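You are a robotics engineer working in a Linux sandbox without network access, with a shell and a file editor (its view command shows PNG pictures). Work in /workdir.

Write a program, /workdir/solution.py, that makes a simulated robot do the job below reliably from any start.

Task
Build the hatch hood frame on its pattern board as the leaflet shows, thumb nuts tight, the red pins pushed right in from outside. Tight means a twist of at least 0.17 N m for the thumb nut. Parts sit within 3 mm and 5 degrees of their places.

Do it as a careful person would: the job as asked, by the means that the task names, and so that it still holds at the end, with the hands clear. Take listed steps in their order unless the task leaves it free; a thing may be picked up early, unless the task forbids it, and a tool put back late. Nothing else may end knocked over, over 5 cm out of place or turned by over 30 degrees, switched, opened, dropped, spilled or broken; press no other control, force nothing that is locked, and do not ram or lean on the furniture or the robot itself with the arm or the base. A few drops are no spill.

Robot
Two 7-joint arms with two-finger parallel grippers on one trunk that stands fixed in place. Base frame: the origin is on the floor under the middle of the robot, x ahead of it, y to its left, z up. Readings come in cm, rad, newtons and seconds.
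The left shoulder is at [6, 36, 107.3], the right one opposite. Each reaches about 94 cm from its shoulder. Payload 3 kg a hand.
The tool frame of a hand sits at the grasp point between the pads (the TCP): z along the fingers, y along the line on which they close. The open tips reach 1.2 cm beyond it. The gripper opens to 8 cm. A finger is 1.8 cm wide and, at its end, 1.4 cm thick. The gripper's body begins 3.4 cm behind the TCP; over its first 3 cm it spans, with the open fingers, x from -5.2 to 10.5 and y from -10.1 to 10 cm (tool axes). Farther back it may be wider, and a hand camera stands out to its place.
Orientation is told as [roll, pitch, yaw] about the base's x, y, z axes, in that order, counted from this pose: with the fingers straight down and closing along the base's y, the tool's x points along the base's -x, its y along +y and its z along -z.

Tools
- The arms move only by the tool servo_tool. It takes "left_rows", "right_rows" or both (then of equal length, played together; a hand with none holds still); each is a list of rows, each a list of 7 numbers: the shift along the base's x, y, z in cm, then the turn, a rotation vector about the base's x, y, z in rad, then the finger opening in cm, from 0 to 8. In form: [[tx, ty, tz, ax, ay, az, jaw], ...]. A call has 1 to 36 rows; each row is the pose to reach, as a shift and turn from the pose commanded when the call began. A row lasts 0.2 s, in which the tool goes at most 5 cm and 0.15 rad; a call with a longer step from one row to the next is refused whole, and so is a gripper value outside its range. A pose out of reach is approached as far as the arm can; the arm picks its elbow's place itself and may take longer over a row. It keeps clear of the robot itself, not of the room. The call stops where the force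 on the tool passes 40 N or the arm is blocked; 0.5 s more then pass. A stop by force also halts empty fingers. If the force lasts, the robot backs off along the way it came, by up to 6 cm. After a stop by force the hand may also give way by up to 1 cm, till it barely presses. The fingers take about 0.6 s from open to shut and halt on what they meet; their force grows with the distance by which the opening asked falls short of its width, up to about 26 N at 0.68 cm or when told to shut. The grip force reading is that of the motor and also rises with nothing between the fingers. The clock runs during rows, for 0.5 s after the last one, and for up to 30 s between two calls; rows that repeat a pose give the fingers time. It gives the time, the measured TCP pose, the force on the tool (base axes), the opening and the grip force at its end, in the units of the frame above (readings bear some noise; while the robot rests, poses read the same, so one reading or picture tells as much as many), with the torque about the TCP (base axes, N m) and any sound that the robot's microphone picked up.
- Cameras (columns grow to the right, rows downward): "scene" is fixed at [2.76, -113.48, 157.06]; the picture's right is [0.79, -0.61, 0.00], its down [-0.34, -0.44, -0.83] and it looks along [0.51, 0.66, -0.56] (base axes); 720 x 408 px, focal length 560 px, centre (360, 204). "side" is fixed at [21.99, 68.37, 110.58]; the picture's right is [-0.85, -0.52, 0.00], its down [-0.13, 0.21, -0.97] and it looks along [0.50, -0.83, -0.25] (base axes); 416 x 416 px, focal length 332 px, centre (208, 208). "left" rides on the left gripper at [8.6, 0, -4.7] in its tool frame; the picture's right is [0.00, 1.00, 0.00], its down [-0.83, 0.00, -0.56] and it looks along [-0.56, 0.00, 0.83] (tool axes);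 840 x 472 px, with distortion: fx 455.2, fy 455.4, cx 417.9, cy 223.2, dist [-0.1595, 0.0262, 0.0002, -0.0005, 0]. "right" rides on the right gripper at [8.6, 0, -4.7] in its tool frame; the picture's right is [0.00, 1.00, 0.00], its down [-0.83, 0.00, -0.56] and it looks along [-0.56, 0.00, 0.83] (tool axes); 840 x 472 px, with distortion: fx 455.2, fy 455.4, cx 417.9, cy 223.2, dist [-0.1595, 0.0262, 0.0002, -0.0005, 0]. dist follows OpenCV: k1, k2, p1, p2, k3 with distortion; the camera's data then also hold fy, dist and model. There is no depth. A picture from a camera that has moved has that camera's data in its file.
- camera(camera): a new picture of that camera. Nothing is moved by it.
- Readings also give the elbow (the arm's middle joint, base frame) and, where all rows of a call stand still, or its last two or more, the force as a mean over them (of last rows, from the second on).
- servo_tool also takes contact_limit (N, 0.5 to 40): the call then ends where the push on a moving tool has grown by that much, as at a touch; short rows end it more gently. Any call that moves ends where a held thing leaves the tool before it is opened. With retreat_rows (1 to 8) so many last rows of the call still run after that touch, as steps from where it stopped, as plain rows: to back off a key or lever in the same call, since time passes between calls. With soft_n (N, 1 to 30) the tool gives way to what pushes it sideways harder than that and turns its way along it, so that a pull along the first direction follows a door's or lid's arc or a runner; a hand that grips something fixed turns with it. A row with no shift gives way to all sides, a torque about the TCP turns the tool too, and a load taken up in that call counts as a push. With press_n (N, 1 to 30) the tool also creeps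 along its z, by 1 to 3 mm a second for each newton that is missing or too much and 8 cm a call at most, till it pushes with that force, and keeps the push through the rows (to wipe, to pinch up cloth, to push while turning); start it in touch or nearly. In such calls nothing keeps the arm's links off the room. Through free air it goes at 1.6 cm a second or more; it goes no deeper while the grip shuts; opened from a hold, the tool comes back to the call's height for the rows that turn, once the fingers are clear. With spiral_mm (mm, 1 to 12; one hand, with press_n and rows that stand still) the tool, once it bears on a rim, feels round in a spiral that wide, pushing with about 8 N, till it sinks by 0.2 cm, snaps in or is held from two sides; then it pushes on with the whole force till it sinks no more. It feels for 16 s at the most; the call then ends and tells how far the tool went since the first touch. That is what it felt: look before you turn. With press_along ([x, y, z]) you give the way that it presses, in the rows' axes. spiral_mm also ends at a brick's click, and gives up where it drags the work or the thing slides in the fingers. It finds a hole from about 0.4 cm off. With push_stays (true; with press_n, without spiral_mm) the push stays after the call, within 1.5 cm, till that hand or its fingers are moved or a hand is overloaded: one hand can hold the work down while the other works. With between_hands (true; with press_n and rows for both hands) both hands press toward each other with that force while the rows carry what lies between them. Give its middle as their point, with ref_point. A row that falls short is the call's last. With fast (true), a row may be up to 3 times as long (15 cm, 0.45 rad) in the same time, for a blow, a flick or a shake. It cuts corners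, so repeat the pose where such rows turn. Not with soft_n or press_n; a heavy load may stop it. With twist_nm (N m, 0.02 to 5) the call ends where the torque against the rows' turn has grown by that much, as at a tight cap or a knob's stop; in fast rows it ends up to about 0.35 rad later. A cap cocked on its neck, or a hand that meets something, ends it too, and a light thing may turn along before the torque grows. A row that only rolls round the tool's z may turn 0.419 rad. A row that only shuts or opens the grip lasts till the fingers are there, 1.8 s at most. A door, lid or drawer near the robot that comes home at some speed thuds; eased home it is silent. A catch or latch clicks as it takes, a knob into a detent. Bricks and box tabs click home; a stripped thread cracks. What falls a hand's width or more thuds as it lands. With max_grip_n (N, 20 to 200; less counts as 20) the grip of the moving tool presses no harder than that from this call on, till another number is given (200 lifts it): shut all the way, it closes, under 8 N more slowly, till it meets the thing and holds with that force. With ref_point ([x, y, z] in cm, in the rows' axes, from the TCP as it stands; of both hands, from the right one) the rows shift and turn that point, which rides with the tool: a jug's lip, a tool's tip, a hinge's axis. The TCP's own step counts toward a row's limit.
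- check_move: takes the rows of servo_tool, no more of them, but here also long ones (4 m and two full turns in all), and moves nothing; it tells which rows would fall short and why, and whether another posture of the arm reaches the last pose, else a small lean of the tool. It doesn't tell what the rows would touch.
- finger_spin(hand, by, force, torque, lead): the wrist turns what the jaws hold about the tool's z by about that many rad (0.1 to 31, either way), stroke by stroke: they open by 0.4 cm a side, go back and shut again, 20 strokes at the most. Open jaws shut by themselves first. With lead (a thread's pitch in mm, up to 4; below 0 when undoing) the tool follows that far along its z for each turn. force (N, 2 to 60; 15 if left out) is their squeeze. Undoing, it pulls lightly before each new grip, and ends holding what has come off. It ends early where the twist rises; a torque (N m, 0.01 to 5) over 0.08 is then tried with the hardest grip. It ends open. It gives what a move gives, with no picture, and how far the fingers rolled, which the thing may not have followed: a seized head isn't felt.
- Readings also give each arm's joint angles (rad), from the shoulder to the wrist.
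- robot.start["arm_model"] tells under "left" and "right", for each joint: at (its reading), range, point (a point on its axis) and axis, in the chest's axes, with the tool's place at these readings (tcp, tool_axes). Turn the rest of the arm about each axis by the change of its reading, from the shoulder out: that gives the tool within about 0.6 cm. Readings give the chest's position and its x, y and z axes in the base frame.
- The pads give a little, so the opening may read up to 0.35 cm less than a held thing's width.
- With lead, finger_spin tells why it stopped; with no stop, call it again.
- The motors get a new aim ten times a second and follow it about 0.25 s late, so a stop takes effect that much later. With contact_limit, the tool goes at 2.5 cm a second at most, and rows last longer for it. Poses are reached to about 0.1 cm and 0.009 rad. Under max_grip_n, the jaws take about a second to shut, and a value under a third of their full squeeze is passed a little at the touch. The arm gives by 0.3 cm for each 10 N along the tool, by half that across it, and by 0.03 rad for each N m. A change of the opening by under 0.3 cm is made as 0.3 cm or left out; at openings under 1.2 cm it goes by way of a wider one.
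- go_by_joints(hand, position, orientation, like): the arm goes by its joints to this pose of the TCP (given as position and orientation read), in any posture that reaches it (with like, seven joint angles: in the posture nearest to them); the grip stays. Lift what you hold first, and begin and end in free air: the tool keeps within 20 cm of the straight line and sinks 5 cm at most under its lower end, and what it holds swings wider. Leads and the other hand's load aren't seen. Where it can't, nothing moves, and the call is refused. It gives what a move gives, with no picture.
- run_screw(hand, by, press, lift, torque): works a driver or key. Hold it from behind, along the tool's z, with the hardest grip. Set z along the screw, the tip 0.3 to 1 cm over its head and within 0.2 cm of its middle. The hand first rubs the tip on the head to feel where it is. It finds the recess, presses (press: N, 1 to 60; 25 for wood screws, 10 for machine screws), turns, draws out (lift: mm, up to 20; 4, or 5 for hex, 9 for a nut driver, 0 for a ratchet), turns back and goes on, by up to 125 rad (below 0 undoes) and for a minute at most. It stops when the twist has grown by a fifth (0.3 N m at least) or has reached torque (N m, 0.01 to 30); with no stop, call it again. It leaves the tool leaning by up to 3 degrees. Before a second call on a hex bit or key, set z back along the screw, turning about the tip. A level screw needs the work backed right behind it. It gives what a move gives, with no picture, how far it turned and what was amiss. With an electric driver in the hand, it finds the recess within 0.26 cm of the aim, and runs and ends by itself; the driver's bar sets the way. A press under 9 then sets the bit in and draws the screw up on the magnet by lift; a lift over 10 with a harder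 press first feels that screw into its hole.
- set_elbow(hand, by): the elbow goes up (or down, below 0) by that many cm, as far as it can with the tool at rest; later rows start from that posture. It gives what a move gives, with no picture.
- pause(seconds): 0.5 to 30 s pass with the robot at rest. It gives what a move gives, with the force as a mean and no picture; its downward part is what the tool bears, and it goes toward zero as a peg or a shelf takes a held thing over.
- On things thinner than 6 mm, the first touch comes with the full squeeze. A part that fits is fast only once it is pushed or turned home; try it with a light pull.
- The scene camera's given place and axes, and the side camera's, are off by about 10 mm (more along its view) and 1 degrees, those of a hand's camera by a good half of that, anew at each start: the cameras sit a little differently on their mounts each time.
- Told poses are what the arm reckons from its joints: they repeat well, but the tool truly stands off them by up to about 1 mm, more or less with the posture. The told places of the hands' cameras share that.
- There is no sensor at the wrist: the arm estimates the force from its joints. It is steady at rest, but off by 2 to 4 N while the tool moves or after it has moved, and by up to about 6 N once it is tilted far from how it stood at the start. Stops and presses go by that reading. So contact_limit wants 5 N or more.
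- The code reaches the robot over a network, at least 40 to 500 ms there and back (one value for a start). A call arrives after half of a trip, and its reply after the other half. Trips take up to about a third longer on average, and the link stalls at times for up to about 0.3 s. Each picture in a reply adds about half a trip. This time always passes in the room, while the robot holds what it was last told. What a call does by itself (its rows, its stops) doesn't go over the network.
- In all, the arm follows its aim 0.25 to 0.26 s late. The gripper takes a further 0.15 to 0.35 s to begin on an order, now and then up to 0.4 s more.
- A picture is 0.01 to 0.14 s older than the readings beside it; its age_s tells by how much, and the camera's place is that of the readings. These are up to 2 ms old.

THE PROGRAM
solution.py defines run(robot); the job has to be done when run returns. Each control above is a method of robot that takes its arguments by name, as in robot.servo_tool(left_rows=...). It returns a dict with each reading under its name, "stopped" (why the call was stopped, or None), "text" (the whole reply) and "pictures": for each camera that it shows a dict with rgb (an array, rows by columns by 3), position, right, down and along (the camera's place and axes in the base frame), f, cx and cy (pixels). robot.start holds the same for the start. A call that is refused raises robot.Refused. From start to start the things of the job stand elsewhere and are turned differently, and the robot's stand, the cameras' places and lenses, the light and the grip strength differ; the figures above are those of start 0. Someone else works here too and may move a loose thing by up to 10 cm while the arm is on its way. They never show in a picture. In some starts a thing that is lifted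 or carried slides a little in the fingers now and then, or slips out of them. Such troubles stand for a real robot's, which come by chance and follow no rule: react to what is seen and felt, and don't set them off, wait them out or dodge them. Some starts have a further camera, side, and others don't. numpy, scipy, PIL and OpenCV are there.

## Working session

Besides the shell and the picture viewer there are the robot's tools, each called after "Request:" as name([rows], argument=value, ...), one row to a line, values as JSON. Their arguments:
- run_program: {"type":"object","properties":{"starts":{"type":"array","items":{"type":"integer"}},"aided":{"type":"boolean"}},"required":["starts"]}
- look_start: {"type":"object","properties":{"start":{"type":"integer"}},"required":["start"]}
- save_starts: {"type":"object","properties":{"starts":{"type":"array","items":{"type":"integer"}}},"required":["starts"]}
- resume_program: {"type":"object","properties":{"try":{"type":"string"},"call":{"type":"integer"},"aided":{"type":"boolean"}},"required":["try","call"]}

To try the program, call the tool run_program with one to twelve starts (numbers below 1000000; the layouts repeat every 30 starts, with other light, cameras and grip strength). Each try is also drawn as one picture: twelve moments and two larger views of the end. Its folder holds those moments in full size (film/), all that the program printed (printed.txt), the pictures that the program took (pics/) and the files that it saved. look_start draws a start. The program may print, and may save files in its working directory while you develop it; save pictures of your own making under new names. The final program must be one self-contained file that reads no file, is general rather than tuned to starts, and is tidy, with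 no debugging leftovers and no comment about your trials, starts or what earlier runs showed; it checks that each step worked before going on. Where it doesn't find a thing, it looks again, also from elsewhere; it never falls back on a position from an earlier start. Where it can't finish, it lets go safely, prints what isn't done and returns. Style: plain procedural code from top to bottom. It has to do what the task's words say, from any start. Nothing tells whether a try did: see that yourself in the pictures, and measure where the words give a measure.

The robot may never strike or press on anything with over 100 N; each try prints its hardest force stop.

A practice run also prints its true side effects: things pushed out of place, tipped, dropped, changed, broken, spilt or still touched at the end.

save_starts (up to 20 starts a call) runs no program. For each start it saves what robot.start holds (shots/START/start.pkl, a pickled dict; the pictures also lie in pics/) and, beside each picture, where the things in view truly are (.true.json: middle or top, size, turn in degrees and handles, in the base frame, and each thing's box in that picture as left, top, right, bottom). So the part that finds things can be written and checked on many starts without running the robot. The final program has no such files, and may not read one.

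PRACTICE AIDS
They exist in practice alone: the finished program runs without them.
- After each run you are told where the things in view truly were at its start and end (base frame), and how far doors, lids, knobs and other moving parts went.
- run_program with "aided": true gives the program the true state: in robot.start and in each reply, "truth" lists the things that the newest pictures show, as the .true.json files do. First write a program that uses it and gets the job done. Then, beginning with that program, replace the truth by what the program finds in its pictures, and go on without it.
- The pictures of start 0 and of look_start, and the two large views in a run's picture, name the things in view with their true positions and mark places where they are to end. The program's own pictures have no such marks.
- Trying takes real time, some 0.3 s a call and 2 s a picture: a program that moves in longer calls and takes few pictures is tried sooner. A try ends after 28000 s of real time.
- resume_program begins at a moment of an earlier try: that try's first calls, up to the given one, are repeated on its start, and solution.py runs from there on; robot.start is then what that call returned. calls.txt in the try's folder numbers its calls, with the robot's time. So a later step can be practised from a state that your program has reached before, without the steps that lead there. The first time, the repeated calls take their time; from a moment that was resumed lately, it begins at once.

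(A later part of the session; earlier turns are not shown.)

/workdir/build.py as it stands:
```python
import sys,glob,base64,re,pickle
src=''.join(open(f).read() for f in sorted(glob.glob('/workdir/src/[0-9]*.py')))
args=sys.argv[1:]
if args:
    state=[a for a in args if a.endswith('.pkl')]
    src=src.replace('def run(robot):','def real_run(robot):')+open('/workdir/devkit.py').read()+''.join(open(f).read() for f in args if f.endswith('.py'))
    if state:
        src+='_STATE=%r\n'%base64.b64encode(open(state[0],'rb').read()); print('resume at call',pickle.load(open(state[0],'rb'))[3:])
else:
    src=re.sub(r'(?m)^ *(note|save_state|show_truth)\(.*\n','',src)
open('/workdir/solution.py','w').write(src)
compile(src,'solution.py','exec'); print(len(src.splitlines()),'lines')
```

```bash
cd /workdir && cat src/5_looking.py src/7_survey.py
```

```text
# ---------------------------------------------------------------- looking

def view_from(hand, picture):
    view = make_view(picture)
    view["hand"], view["eye"] = hand, view["told"] @ rig["camera_error"][hand]
    own, other = (robot_solids(h, tool(h), float(reading(h, "finger_gap"))) for h in (hand, OTHER[hand]))
    view["arms"] = own[:7] + other
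    rig["view"][hand] = view
    return view


def look(hand):
    """A new view. The camera's told place is finer than the pose readings, so it also gives the hand's pose."""
    view = view_from(hand, command("camera", camera=hand)["pictures"][hand])
    offsets = rig["camera_offsets"][hand]
    offset = inv(read_pose(hand) @ CAMERA) @ view["told"]
    offsets.append(np.r_[offset[:3, 3], turn_between(np.eye(4), offset)])
    mean = np.mean(offsets[:12], axis=0)
    view["tool"] = view["told"] @ inv(CAMERA @ rigid(mean[:3], mean[3:]))
    rig["pose"][hand] = between_poses(tool(hand), view["tool"], 0.5)
    return view


def viewpoint(target, reach, yaw=0.0, lean=(0, 0, 0)):
    """The pose in which a hand's camera has the target in the middle of its picture, from that far."""
    pose = hand_pose((0, 0, 0), yaw, lean)
    return shifted(pose, np.asarray(target) - transform(pose @ CAMERA, reach * Z))


def viewpoints(hand, spots, reaches, points, blockers, earlier=(), steep=1.0):
    """The best few free poses from which a hand sees the spots well, and otherwise than the earlier views."""
    target, present_yaw, options = spots.mean(0), yaw_and_lean(hand, tool(hand))[0], []
    for reach, yaw, tilt in itertools.product(reaches, np.arange(-8, 8) * pi / 8, (-0.75, -0.5, -0.25, 0.0, 0.25, 0.45)):
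        pose = viewpoint(target, reach, yaw, transform(flat(0, 0, 0, yaw), tilt * Y))
        if reachable(hand, pose, 1.0):
            eye = pose @ CAMERA
            alike = max([eye[:3, 2] @ unit(target - view["eye"][:3, 3]) for view in earlier], default=0)
            awkward = (tilt ** 2 + 2 * (tilt < -0.6) + 8 * posture(hand, pose)[1][2, 1] ** 2 + 0.5 * crampedness(hand, pose)
                       + 0.1 * abs(yaw_and_lean(hand, pose)[0] - present_yaw))
            options.append((0.05 * reach + 2 * steep * eye[2, 2] + 2.5 * max(0, alike) ** 3 + awkward, pose))
    rated = []
    for cost, pose in sorted(options, key=lambda option: option[0]):
        if (len(rated) < 4 or cost < sorted(entry[0] for entry in rated)[3]) and room(hand, pose, 8.0, points) > 1.2:
            eye = pose @ CAMERA
            covered = hidden(spots, eye[:3, 3], blockers + robot_solids(hand, pose, 8.0)[:6], 0.3)
            share = np.mean(in_picture(rig["view"][hand], transform(inv(eye), spots), 30) & ~covered)
            rated += [(cost + 4 * (1 - share), pose)] if share > 0.3 else []
    return [pose for _, pose in sorted(rated, key=lambda option: option[0])[:4]]


def observe(hand, spots, reaches, earlier=(), steep=1.0, *left_out):
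    """A view of the spots from the best viewpoint that the hand can get to, or None."""
    spots, points, other = np.atleast_2d(spots), obstacles(hand), OTHER[hand]
    blockers = solids_near(rigid(spots.mean(0)), *left_out) + robot_solids(other, tool(other), rig["opening"][other])
    for pose in viewpoints(hand, spots, reaches, points, blockers, earlier, steep):
        if route(hand, tool(hand), pose, rig["opening"][hand], points, fussy=False) is not None:
            travel(hand, pose)
            if rig["opening"][hand] < 8:
                set_fingers(hand, 8.0)
            return look(hand)
    return None


def calibrate(views, guess):
    """Finds the board, how each hand's camera truly sits, and how far each arm is off in reckoning its place.

    They are found first from where each view has the board, and then from all its edges at once.
    """
    def split(x):
        errors = {hand: rig["camera_error"][hand] @ rigid(*x[7 + 6 * k:13 + 6 * k].reshape(2, 3)) for k, hand in enumerate(HANDS)}
        return guess @ flat(*x[:4]), errors, {hand: rig["bias"][hand] + MIRRORED[hand] * x[4:7] for hand in HANDS}

    def in_cameras(x):
        board, errors, biases = split(x)
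        return [inv(view["told"] @ errors[view["hand"]]) @ shifted(board, biases[view["hand"]]) for view in views]

    def misses(x):
        return np.concatenate([x / spread] + [weight * (project(view, transform(pose, points)) - pixels).ravel()
                                              for view, pose, (weight, points, pixels) in zip(views, in_cameras(x), sightings)])

    spread, sightings = np.array([1, 1, 1, 0.03] + [0.1] * 3 + 2 * [1, 1, 1, 0.015, 0.015, 0.015]), []
    for view in views:
        pose, quality, _ = fit_pose(SHAPES["board"], [view], guess, [0.7, 0.7, 0.7, 0.01, 0.01, 0.015])
        points = visible_edges(view, SHAPES["board"], pose, ())[0][::20]
        sightings.append((quality ** 2, points, project(view, transform(inv(view["eye"]) @ pose, points))))
    guess, rig["camera_error"], rig["bias"] = split(least_squares(misses, 0 * spread, x_scale=spread, loss="soft_l1").x)
    values, quality, _ = fit(SHAPES["board"], views, lambda x: [view["eye"] @ pose for view, pose in zip(views, in_cameras(x))], spread / 12)
    guess, rig["camera_error"], rig["bias"] = split(values)
    for view in views:
        view["eye"] = view["told"] @ rig["camera_error"][view["hand"]]
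    return guess, quality


PAINTED = {"pad": [(x, y, 0.8) for x in (-11, -3, 0, 3, 11) for y in (-1, 1)],
           "batten": [(x, y, 0.8) for x in (-9, -5, 0, 5, 9) for y in (-0.4, 0.4)],
           "nut": [(0.6 * sx, 0.6 * sy, 1.5) for sx, sy in CORNERS],
           "pin": [(x, y, 0) for x in (-2.0, -1.5) for y in (-0.3, 0.3)],
           "mount": [(x, y, PLATE_THICKNESS) for x in (-0.8, 1.2) for y in (-0.8, 0.8)],
           "weight": [(1.9 * sx, 1.9 * sy, 1.4) for sx, sy in CORNERS]}
HOLES = {"pad": [(s * STUD_X, 0, PAD_THICKNESS) for s in SIGNS], "batten": [(s * 11, 0, 1.05) for s in SIGNS],
         "mount": [(x, 0, PLATE_THICKNESS) for x in (0, 2.5)]}
COLOURS = {"pad": lambda r, g, b: (r > 1.25 * g) & (r < 2.3 * g) & (g > b),
           "batten": lambda r, g, b: (g > 140) & (b > 0.7 * r),
           "nut": lambda r, g, b: (g < 95) & (r < 1.4 * g),
           "pin": lambda r, g, b: (r > 1.8 * g) & (b > 0.75 * g),
           "weight": lambda r, g, b: (r > 1.8 * g) & (b > 0.75 * g),
           "mount": lambda r, g, b: (r < 1.5 * g) & (g < 1.3 * r) & (r < 1.7 * b)}


def solids_near(pose, *left_out):
    """The solids of the things that may hide something at this pose."""
    return [solid for thing in things
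            if thing["kind"] not in ("board", "leaflet", "unseen") and not any(thing is one for one in left_out)
            and distance(thing["pose"], pose) < (40 if thing["kind"] == "bow" else 20)
            for solid in solids_of(thing["kind"], thing["pose"])]


def colour_share(kind, views, pose, blockers):
    """The share of a few spots on a part that have its colour, times the share of its empty holes that look dark."""
    def colours(view, spots, cover=()):
        spots = transform(pose, spots)
        seen = transform(inv(view["eye"]), spots)
        free = in_picture(view, seen) & ~hidden(spots, view["eye"][:3, 3], [*view["arms"], *blockers, *cover], 0.05)
        return sample(smoothed(view), project(view, seen)[None])[0][free]

    if kind not in PAINTED:
        return 1.0
    pegs = [(at, half, is_round) for at, half, is_round in solids_besides(None) if is_round and half[0] < 0.29]
    painted, dark, own = [], [], solids_of(kind, pose @ rigid(-0.1 * Z)) + grown(pegs, 0.15)
    for view in views:
        painted += list(COLOURS[kind](*colours(view, PAINTED[kind]).T))
        for centre in HOLES.get(kind, ()) if pose[2, 2] > 0.9 else ():
            spots = colours(view, np.add(centre, [(0, 0, 0), (0, 0.7, 0), (0, -0.7, 0)]), own).mean(1)
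            dark += [spots[0] < 0.8 * spots[1:].min()] if len(spots) == 3 else []
    return np.mean(painted or 0) * np.mean(dark + [True])


def nearest_views(views, pose, count):
    """The views that show a place best."""
    def rank(view):
        seen = transform(inv(view["eye"]), pose[:3, 3])
        covered = hidden(pose[None, :3, 3], view["eye"][:3, 3], view["arms"], 0.5)[0]
        return norm(seen) * (1 if in_picture(view, seen, 25) and not covered else 3)
    return sorted(views, key=rank)[:count]


def resting_spread(kind):
    """How well the pose of a part that lies flat is known before it is measured."""
    return np.array([0.2, 0.2, 0.05, 0, 0, {"nut": 0, "pin": 0.06, "mount": 0.05}.get(kind, 0.015)])


def floor_under(point):
    """The height of the board, the rack or else the bench under a point."""
    for thing in things:
        at, half, _ = solids_of(thing["kind"], thing["pose"])[0]
        if thing["kind"] in ("board", "rack") and (np.abs(transform(inv(at), point)) < half)[:2].all():
            return at[2, 3] + half[2]
    return bench["top"]


def rested(kind, pose):
    """The pose, set exactly on the floor under it if it is nearly there."""
    bottom = min(transform(pose, CLOUDS[kind]), key=lambda point: point[2])
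    drop = floor_under(bottom) - bottom[2] + 0.02 * (kind == "pin")
    return shifted(pose, drop * Z) if abs(drop) < 0.35 else pose


def candidates(kind, views, count):
    """Places where a thing of this kind may stand on the bench, each with its quality, the best first."""
    yaws = {"nut": [0.0], "weight": [0.0], "pad": np.arange(-pi / 2, pi / 2, 0.02), "batten": np.arange(-pi / 2, pi / 2, 0.02),
            "rack": np.arange(-0.5, 0.5, 0.02)}.get(kind, np.arange(-pi, pi, 0.1))
    found = []
    for pose, _ in search(SHAPES[kind], views, bench_area(), bench["top"] + PIN_RADIUS * (kind == "pin"), yaws, count):
        blockers, best = solids_near(pose), nearest_views(views, pose, 4)
        if colour_share(kind, best, pose, blockers) > 0.1:
            pose, quality, seen = fit_pose(SHAPES[kind], best, pose, resting_spread(kind), blockers)
            found.append((quality * colour_share(kind, best, pose, blockers) * min(1, seen / 60), rested(kind, pose)))
    return sorted(found, key=lambda entry: -entry[0])


def tilts(rolls, pitches):
    return [rigid(turn=pitch * Y) @ rigid(turn=roll * X) for roll in rolls for pitch in pitches]


# How a part that has fallen may lie: its tilts, and the yaws that are tried with each.
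TUMBLES = {"pad": (tilts((0, 0.3, -0.3, pi / 2, 2.7, pi), np.arange(-6, 7) * 0.045), np.arange(0, 2 * pi, 0.04)),
           "batten": (tilts((0, 0.4, -0.4, pi / 2), np.arange(0, 1.1, 0.04)), np.arange(0, 2 * pi, 0.04)),
           "mount": (tilts((*np.arange(-5, 6) * 0.35, pi), np.arange(-5, 6) * 0.12) + tilts([0], [1.65]), np.arange(0, 2 * pi, 0.12)),
           "nut": (tilts([0], (0, 0.3, 1.07, 1.3, 1.57, 2.85, pi)), np.arange(0, 2 * pi, 0.25)),
           "pin": (tilts([0], np.arange(-7, 8) * 0.2), np.arange(0, 2 * pi, 0.15)),
           "bow": (tilts(np.arange(-2, 3) * 0.08, (0, 0.1, 0.2, *np.arange(0.3, 1.9, 0.1))), np.arange(0, 2 * pi, 0.06))}


def is_loose(thing):
    return thing["kind"] in TUMBLES and not thing["built"]


def solids_besides(part):
    return [solid for thing in things if thing is not part for solid in solids_of(thing["kind"], thing["pose"])]


def without_known(view, part):
    """The view with the edges of all other things blanked, and with those things hiding what is behind them."""
    mask = np.ones(view["image"].shape[:2], np.float32)
    for thing in (thing for thing in things if thing is not part):
        to_camera = inv(view["eye"]) @ thing["pose"]
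        points, tangents = outline(SHAPES[thing["kind"]], inv(to_camera)[:3, 3])
        ends = np.stack([transform(to_camera, points + s * 0.2 * tangents) for s in SIGNS], 1)
        cv2.polylines(mask, np.rint(project(view, ends[in_picture(view, ends, -20).all(1)])).astype(np.int32), False, 0, 6)
    return {**view, "open": mask, "arms": view["arms"] + grown(solids_besides(part), -0.35)}


def in_colour_of(kind, view):
    """The view blurred wherever it is far from the colour of a part whose colour is telling."""
    if kind not in ("nut", "pin", "batten"):
        return view
    image = smoothed(view)
    near = cv2.dilate(cv2.erode(np.float32(COLOURS[kind](*cv2.split(image))), np.ones((5, 5))), np.ones((21, 21)))
    near = cv2.blur(near, (9, 9))[..., None]
    return {**view, "image": near * image + (1 - near) * cv2.blur(image, (31, 31))}


def can_rest(part, pose):
    """Whether a part at this pose would touch something, and be inside nothing that it could not have pushed aside."""
    points = transform(pose, CLOUDS[part["kind"]])
    height = points[:, 2].min() - bench["top"]
    fixed = [solid for thing in things if not is_loose(thing) for solid in solids_of(thing["kind"], thing["pose"])]
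    return min(gap(fixed, points), height) > -0.45 and min(gap(solids_besides(part), points), height) < 0.5


def tidied(kind, pose):
    """The pose with a round part's y axis level, and without a tilt that is too slight to be real."""
    if kind == "pin" and abs(pose[2, 0]) < 0.95:
        level = unit(cross(Z, pose[:3, 0]))
        pose = frame(pose[:3, 3], cross(pose[:3, 0], level), level)
    if tilt_of(pose) < 0.3 / RADII[kind]:
        pose = flat(*middle_of(kind, pose), yaw_of(pose)) @ rigid(-MIDDLES[kind])
    elif kind == "nut" and tilt_of(pose) < 2.8:
        pose = frame(pose[:3, 3], pose[:3, 2], cross(Z, pose[:3, 2]))
    return rested(kind, pose)


def level_axes(pose, about):
    """Axes that lie along those of the base at this point, in the frame of the pose."""
    return inv(pose) @ rigid(about)


def refined(part, views, pose):
    """Fits a fallen part from a rough pose. Returns a rank, the quality and the pose."""
    kind, middle = part["kind"], middle_of(part["kind"], pose)
    spread, blockers = np.repeat([1, 1 / RADII[kind]], 3), solids_near(pose, part)
    for size in (0.25, 0.08):
        pose, quality, seen = fit_pose(SHAPES[kind], views, pose, size * spread, blockers, level_axes(pose, middle))
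    usual = 1 + len(views) * len(outline(SHAPES[kind], np.array([9, 9, 30]))[0])
    quality *= colour_share(kind, views, pose, []) * min(1, seen / (0.35 * usual)) * can_rest(part, pose)
    note("  cand", quality, seen, usual, colour_share(kind, views, pose, []), can_rest(part, pose), p6(pose))
    return (quality - 0.6 * LEAST_QUALITY[kind]) * np.sqrt(seen), quality, pose


def fallen_candidates(part, views, area, lies, count):
    """Poses in which a part may have come to rest: where it was thought to be, or in the area with one of these tilts.

    More than count are tried as long as none fits well.
    """
    kind, top, surface = part["kind"], bench["top"], KDTree(CLOUDS[part["kind"]])
    tinted, scale, peaks = [in_colour_of(kind, view) for view in views], 4.5 if kind == "bow" else 7, []
    for levels in [(top, top + 4.2)] + [(top + 18, top + 21)] * (kind == "batten"):
        peaks += search_tilted(SHAPES[kind], tinted, area, levels, lies, TUMBLES[kind][1], scale)
    tried, found = [], []
    for pose in [part["pose"], *part["hints"]] + [pose for _, pose in sorted(peaks, key=lambda peak: -peak[0])[:500]]:
        if len(found) >= count * (1 if any(quality > GOOD_QUALITY[kind] for _, quality, _ in found) else 5):
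            break
        if all(surface.query(transform(inv(other) @ pose, CLOUDS[kind]))[0].max() > 0.5 for other in tried):
            tried.append(pose)
            best = nearest_views(views, rigid(middle_of(kind, pose)), 4)
            if colour_share(kind, best, pose, []) > 0.3:
                found.append(refined(part, best, pose))
    return found


def likeliest_pose(part, views, area, tilted=True):
    """How a part most likely lies in this area, and the quality of that. Tilts are tried unless it clearly lies flat."""
    views = [without_known(view, part) for view in views]
    found = fallen_candidates(part, views, area, [np.eye(4)], 7)
    if tilted and all(quality < 0.6 for _, quality, _ in found):
        found += fallen_candidates(part, views, area, TUMBLES[part["kind"]][0], 30)
    return max(found, key=lambda entry: entry[0], default=(0, 0, None))[1:]


# ---------------------------------------------------------------- finding things

KIT = {"weight": 1, "pad": 2, "batten": 3, "mount": 4, "pin": 4, "nut": 4}
LEAST_QUALITY = {"board": 0.35, "rack": 0.3, "weight": 0.2, "bow": 0.25, "pad": 0.22, "batten": 0.35, "mount": 0.3, "pin": 0.25, "nut": 0.18}
GOOD_QUALITY = {"bow": 0.36, "pad": 0.5, "batten": 0.55, "mount": 0.42, "pin": 0.36, "nut": 0.36}
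LIFTS = {"pad": 3.3, "bow": 3.3, "nut": 1.1}


def add_thing(kind, pose, built=False):
    """A thing also holds the way by which it is lifted, and the poses that are tried first when it has to be found again."""
    things.append({"kind": kind, "pose": pose, "built": built, "way": LIFTS.get(kind, 2.3) * Z, "hints": []})


def nearer_hand(point):
    return min(HANDS, key=lambda hand: norm(point - SHOULDERS[hand]))


def find_board():
    """Looks over the bench from high up. Returns the board's rough pose and the view that shows it."""
    for y in (-14, -32, 4):
        move("right", viewpoint((75, y, 75), 38, 0, 0.3 * Y), step=3.5)
        view = look("right")
        _, pose = max(((score, pose) for height in (72, 73.5, 75, 76.5, 78) for pose, score in
                       search(SHAPES["board"], [view], ((60, 95), (y - 26, y + 26)), height, np.arange(-0.3, 0.31, 0.02), 1, 3)),
                      key=lambda entry: entry[0])
        pose, quality, _ = fit_pose(SHAPES["board"], [view], pose, [0.5, 0.5, 0.8, 0.015, 0.015, 0.02])
        if quality > LEAST_QUALITY["board"]:
            return flat(*pose[:3, 3], yaw_of(pose)), view
    raise Trouble("the pattern board was not found")


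def set_bench(board):
    """Starts the list of things with the board and the leaflet that leans behind it."""
    bench.update(board=board, top=board[2, 3] - BOARD_THICKNESS)
    things.clear()
    add_thing("board", board, built=True)
    add_thing("leaflet", board @ flat(14.2, 0, -0.9))


def bench_area(middle=None, size=None):
    """The part of the bench that is searched: all of it, or a square about a point."""
    x, y, _ = bench["board"][:3, 3]
    whole = np.array([(x - 27, x + 31), (y - 54, y + 48)])
    if middle is None:
        return whole
    return np.clip(np.add.outer(middle[:2], (-size, size)), whole[:, :1], whole[:, 1:])


def measure_bench(views):
    """Starts the list of things anew, with the board and the rack as these views have them."""
    board, quality = calibrate(views, bench["board"])
    note("calibrate", quality, p6(board), rig["bias"]["right"])
    if quality < LEAST_QUALITY["board"]:
        raise Trouble("the board could not be measured")
    set_bench(board)
    quality, rack = candidates("rack", views, 3)[0]
    note("rack", quality, p6(rack))
    if quality < LEAST_QUALITY["rack"]:
        raise Trouble("the rack with the bows was not found")
    add_thing("rack", rack)
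    for s in SIGNS:
        add_thing("bow", rack @ flat(0, s * 3.6, 0.8, pi / 2))


def overlaps(kind, pose):
    """Whether a part at this pose would be inside a known thing."""
    return any(gap(solids_of(kind, pose), transform(thing["pose"], CLOUDS[thing["kind"]])) < -0.25
               or thing["kind"] == kind and distance(thing["pose"], pose) < 1 for thing in things)


def add_loose_parts(views):
    for kind, number in KIT.items():
        for quality, pose in candidates(kind, views, 3 * number + 2):
            known = sum(thing["kind"] == kind for thing in things)
            if known < number and quality > LEAST_QUALITY[kind] and not overlaps(kind, pose):
                add_thing(kind, pose)
    bench["covered"] = clouds()[:, :2].min(0), clouds()[:, :2].max(0)
    return [kind for kind, number in KIT.items() if kind != "weight" and sum(thing["kind"] == kind for thing in things) < number]


def views_over(hand, spots):
    """Views of these places on the bench, which are given from the middle of the board."""
    return [view for x, y in spots if (view := observe(hand, transform(bench["board"], (x, y, -1)), (25, 31, 37, 42)))]


def survey():
    """Finds the board, the true places of both cameras, and all parts."""
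    high = max(108.0, *(tool(hand)[2, 3] for hand in HANDS))
    for hand in HANDS:
        look(hand)
        move(hand, shifted(tool(hand), (high - tool(hand)[2, 3]) * Z))
    move("left", hand_pose((66, 12, high)), hand_pose((60, 58, high)), step=3.5)
    board, view = find_board()
    set_bench(board)
    add_thing("unseen", board)
    views = [view]
    for hand, side in zip(HANDS, (-1, 1)):
        for spot in ((-5, 4 * side, 0), (-6, 2 * side, 0), (-4, 6 * side, 0), (-7, 0, 0), (-6, 5 * side, 0)):
            own = [view for view in views if view["hand"] == hand]
            views += filter(None, [observe(hand, transform(board, spot), (20, 26), own, 0.3)])
        if hand == "right":
            park(hand)
    views += views_over("left", [(-6, 38), (2, 38)])
    measure_bench(views)
    views += views_over("left", [(6, 22), (-2, 22), (-16, 26), (-17, 8)])
    park("left")
    views += views_over("right", [(-16, -8), (-16, -24), (-15, -40), (4, -40), (14, -34), (4, -25)])
    measure_bench(views)
    if add_loose_parts(views):
        views += look_over_bench()
        missing = add_loose_parts(views)
        if missing:
            raise Trouble(f"not all parts were found: {', '.join(missing)}")


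def look_over_bench():
    """Views of all the bench, each from the hand on that side."""
    views = []
    for hand, ys in zip(HANDS, ((-42, -28, -12), (4, 20, 32))):
        park(OTHER[hand])
        views += views_over(hand, [(x, y) for y in ys for x in (-18, -4, 10)])
    return views


def views_round(spots, reaches, earlier, part):
    """Two new views of the spots from different sides, by the nearer hand if it can take them."""
    views, nearer = [], nearer_hand(np.mean(spots, 0))
    for hand in (nearer, OTHER[nearer]):
        if not views:
            park(OTHER[hand])
            for _ in range(2):
                views += filter(None, [observe(hand, spots, reaches, earlier + views, 0.6, part)])
    return views


def check_neighbours(part, views):
    """Finds the loose parts round a part anew if they are not where they were, as it may have pushed them."""
    points = transform(part["pose"], CLOUDS[part["kind"]])
    for other in things:
        kind, pose = other["kind"], other["pose"]
        if other is not part and is_loose(other) and gap(solids_of(kind, pose), points, 6) < 6:
            best = [without_known(view, other) for view in nearest_views(views, rigid(middle_of(kind, pose)), 4)]
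            _, quality, seen = refined(other, best, pose)
            if quality < GOOD_QUALITY[kind]:
                quality, seen = likeliest_pose(other, views, bench_area(middle_of(kind, pose), RADII[kind] + 7), tilted=False)
            note("neighbour", kind, quality, p6(pose), p6(seen if quality else np.eye(4)))
            if quality > GOOD_QUALITY[kind]:
                other["pose"] = tidied(kind, seen)


def find_again(part):
    """Looks for a part that is not where it was thought to be: first near there, and then ever farther off.

    What is found has to bear a closer look. Returns the hand that took that look.
    """
    kind, radius, last, views = part["kind"], RADII[part["kind"]], part["pose"], []
    spot = middle_of(kind, last) * (1, 1, 0) + (bench["top"] + 3.5) * Z
    for size, demand in ((12, 1.0), (22, 0.9), (99, 0.8)):
        square = [spot + 0.4 * (size + radius) * np.array([sx, sy, 0]) for sx, sy in CORNERS]
        views += views_round(square, (25, 31, 37, 42), views, part) if size < 99 else look_over_bench()
        quality, pose = likeliest_pose(part, views, bench_area(spot, size + radius))
        if quality > 0.7 * LEAST_QUALITY[kind]:
            part["pose"] = pose
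            spots = transform(pose, CLOUDS[kind][np.linspace(0, len(CLOUDS[kind]) - 1, 12).astype(int)])
            close = views_round(spots, 15 + radius + np.array([0, 5, 10, 16]), [], part)
            views += close
            quality, pose = likeliest_pose(part, views, bench_area(middle_of(kind, pose), radius + 3))
            note("found", kind, quality, p6(pose if quality else np.eye(4)))
            if close and quality > demand * GOOD_QUALITY[kind]:
                part["pose"] = tidied(kind, pose)
                check_neighbours(part, views)
                return close[-1]["hand"]
            part["pose"] = last
    raise Trouble(f"a {kind} was lost")
```

```bash
cd /workdir && export OMP_NUM_THREADS=1 OPENBLAS_NUM_THREADS=1 && cat devkit.py && cp -r src tmp/src_036 && python build.py exp/chaos2.py && python -m pyflakes solution.py 2>&1 | head; awk 'length>120' src/*.py | wc -l; awk 'length>140' src/*.py | wc -l; python -c "import black" ; python -c "import autopep8"; python -c "import yapf"
```

```text
# ======== development harness ========
import pickle as _pickle, time as _time, base64 as _b64, copy as _copy
np.set_printoptions(suppress=True,linewidth=200,precision=3)
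def p6(T): return np.r_[T[:3,3],Rotation.from_matrix(T[:3,:3]).as_euler('xyz')]
_DEV={'pics':0,'fits':[],'base':0}
class Recorder:
    def __init__(s,robot): s._r=robot; s.start=robot.start; s.Refused=robot.Refused; s.log=[('start',{},s._slim(robot.start))]
    def _slim(s,r):
        r=dict(r); r['pictures']={k:{**v,'rgb':None} for k,v in r.get('pictures',{}).items()}; return r
    def __getattr__(s,name):
        f=getattr(s._r,name)
        def g(**kw):
            try: r=f(**kw)
            except s.Refused as e:
                s.log.append((name,kw,str(e))); raise
            if name=='camera': _DEV['pics']+=1
            s.log.append((name,kw,s._slim(r)))
            if r.get('stopped') or 'sound' in r.get('text','').lower() or 'hear' in r.get('text','').lower(): note('!!',name,(r.get('stopped') or '')[:110],[l[:120] for l in r.get('text','').split('\n') if 'sound' in l.lower() or 'hear' in l.lower()])
            return r
        return g
    def save(s):
        _pickle.dump(s.log,open('log.pkl','wb'))
def note(*a):
    with open('notes.txt','a') as f:
        print('%4d %6.0f p%d'%(_DEV['base']+len(rig['robot'].log)-1,rig['readings']['time_s'],_DEV['pics']),*[round(x,3) if isinstance(x,float) else x for x in a],file=f)
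def save_state(name):
    keep={k:v for k,v in rig.items() if k not in('robot','view')}
    keep['readings']={k:v for k,v in keep['readings'].items() if k not in('pictures','truth','text')}
    rig['robot'].save(); _pickle.dump((keep,things,bench,_DEV['base']+len(rig['robot'].log)-1),open(name+'.pkl','wb')); note('STATE',name)
def load_state(robot):
    keep,th,be,n=_pickle.loads(_b64.b64decode(_STATE)); rig.update(keep,robot=robot,view={}); things[:]=th; bench.update(be); _DEV['base']=n
    rig.setdefault('bias',dict.fromkeys(HANDS,np.zeros(3)))
    if 'covered' not in bench:
        P=np.vstack([transform(t['pose'],CLOUDS[t['kind']]) for t in things])[:,:2]; bench['covered']=(P.min(0),P.max(0))
    for t in things:
        t.setdefault('hints',[])
        if t['kind']=='nut': t['way']=LIFTS['nut']*Z
        t.setdefault('way',(3.3 if t['kind'] in('pad','bow') else 2.3)*Z)
        if not t['built'] and t['kind'] in GRIPS: t['pose']=rested(t['kind'],t['pose'])
    for h in HANDS: look(h)
def show_truth(kind):
    note('truth',*['%s/%s'%(t['centre'],t.get('yaw')) for t in rig['readings'].get('truth') or [] if t['name'].endswith(kind)])
_make_view=make_view
def make_view(p):
    v=_make_view(p); v['pic']=_DEV['pics']; return v
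_fit_pose=fit_pose
def _keep(x):
    with open('fits.pkl','ab') as f: _pickle.dump(x,f)
def fit_pose(body,views,guess,spread,blockers=(),pivot=np.eye(4)):
    r=_fit_pose(body,views,guess,spread,blockers,pivot)
    if len(views)<=3:
        kind=[k for k in SHAPES if SHAPES[k] is body]
        _keep(dict(kind=kind[0] if kind else 'assembly',body=None if kind else {'edges':body['edges'].astype(np.float32),'solids':body['solids']},views=[{**v,'image':None} for v in views],guess=guess,spread=spread,blockers=list(blockers),pivot=pivot,result=r,call=_DEV['base']+len(rig['robot'].log)-1))
    return r
def dev_begin(robot):
    rig.update(robot=robot,readings=dict(robot.start),opening={h:8.0 for h in HANDS},held={h:None for h in HANDS},
               camera_error={h:np.eye(4) for h in HANDS},camera_offsets={h:[] for h in HANDS},view={},bias={h:np.zeros(3) for h in HANDS})
    rig['pose']={h:read_pose(h) for h in HANDS}
    for h in HANDS:
        if h in robot.start.get('pictures',{}): view_from(h,robot.start['pictures'][h])
def run(robot):
    rec=Recorder(robot)
    try: dev_run(rec)
    except Exception as e:
        import traceback; note('CRASH',traceback.format_exc()); print('CRASH',repr(e)[:150]); save_state('crash')
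    finally:
        import resource; rec.save(); note('cpu',{k:v for k,v in __import__('os').environ.items() if 'THREADS' in k},cv2.getNumThreads(),_time.process_time(),'MB',resource.getrusage(resource.RUSAGE_SELF).ru_maxrss//1024)
2335 lines
python3.13: No module named pyflakes
99
14
Traceback (most recent call last):
  File "<string>", line 1, in <module>
    import black
ModuleNotFoundError: No module named 'black'
Traceback (most recent call last):
  File "<string>", line 1, in <module>
    import autopep8
ModuleNotFoundError: No module named 'autopep8'
Traceback (most recent call last):
  File "<string>", line 1, in <module>
    import yapf
ModuleNotFoundError: No module named 'yapf'
```

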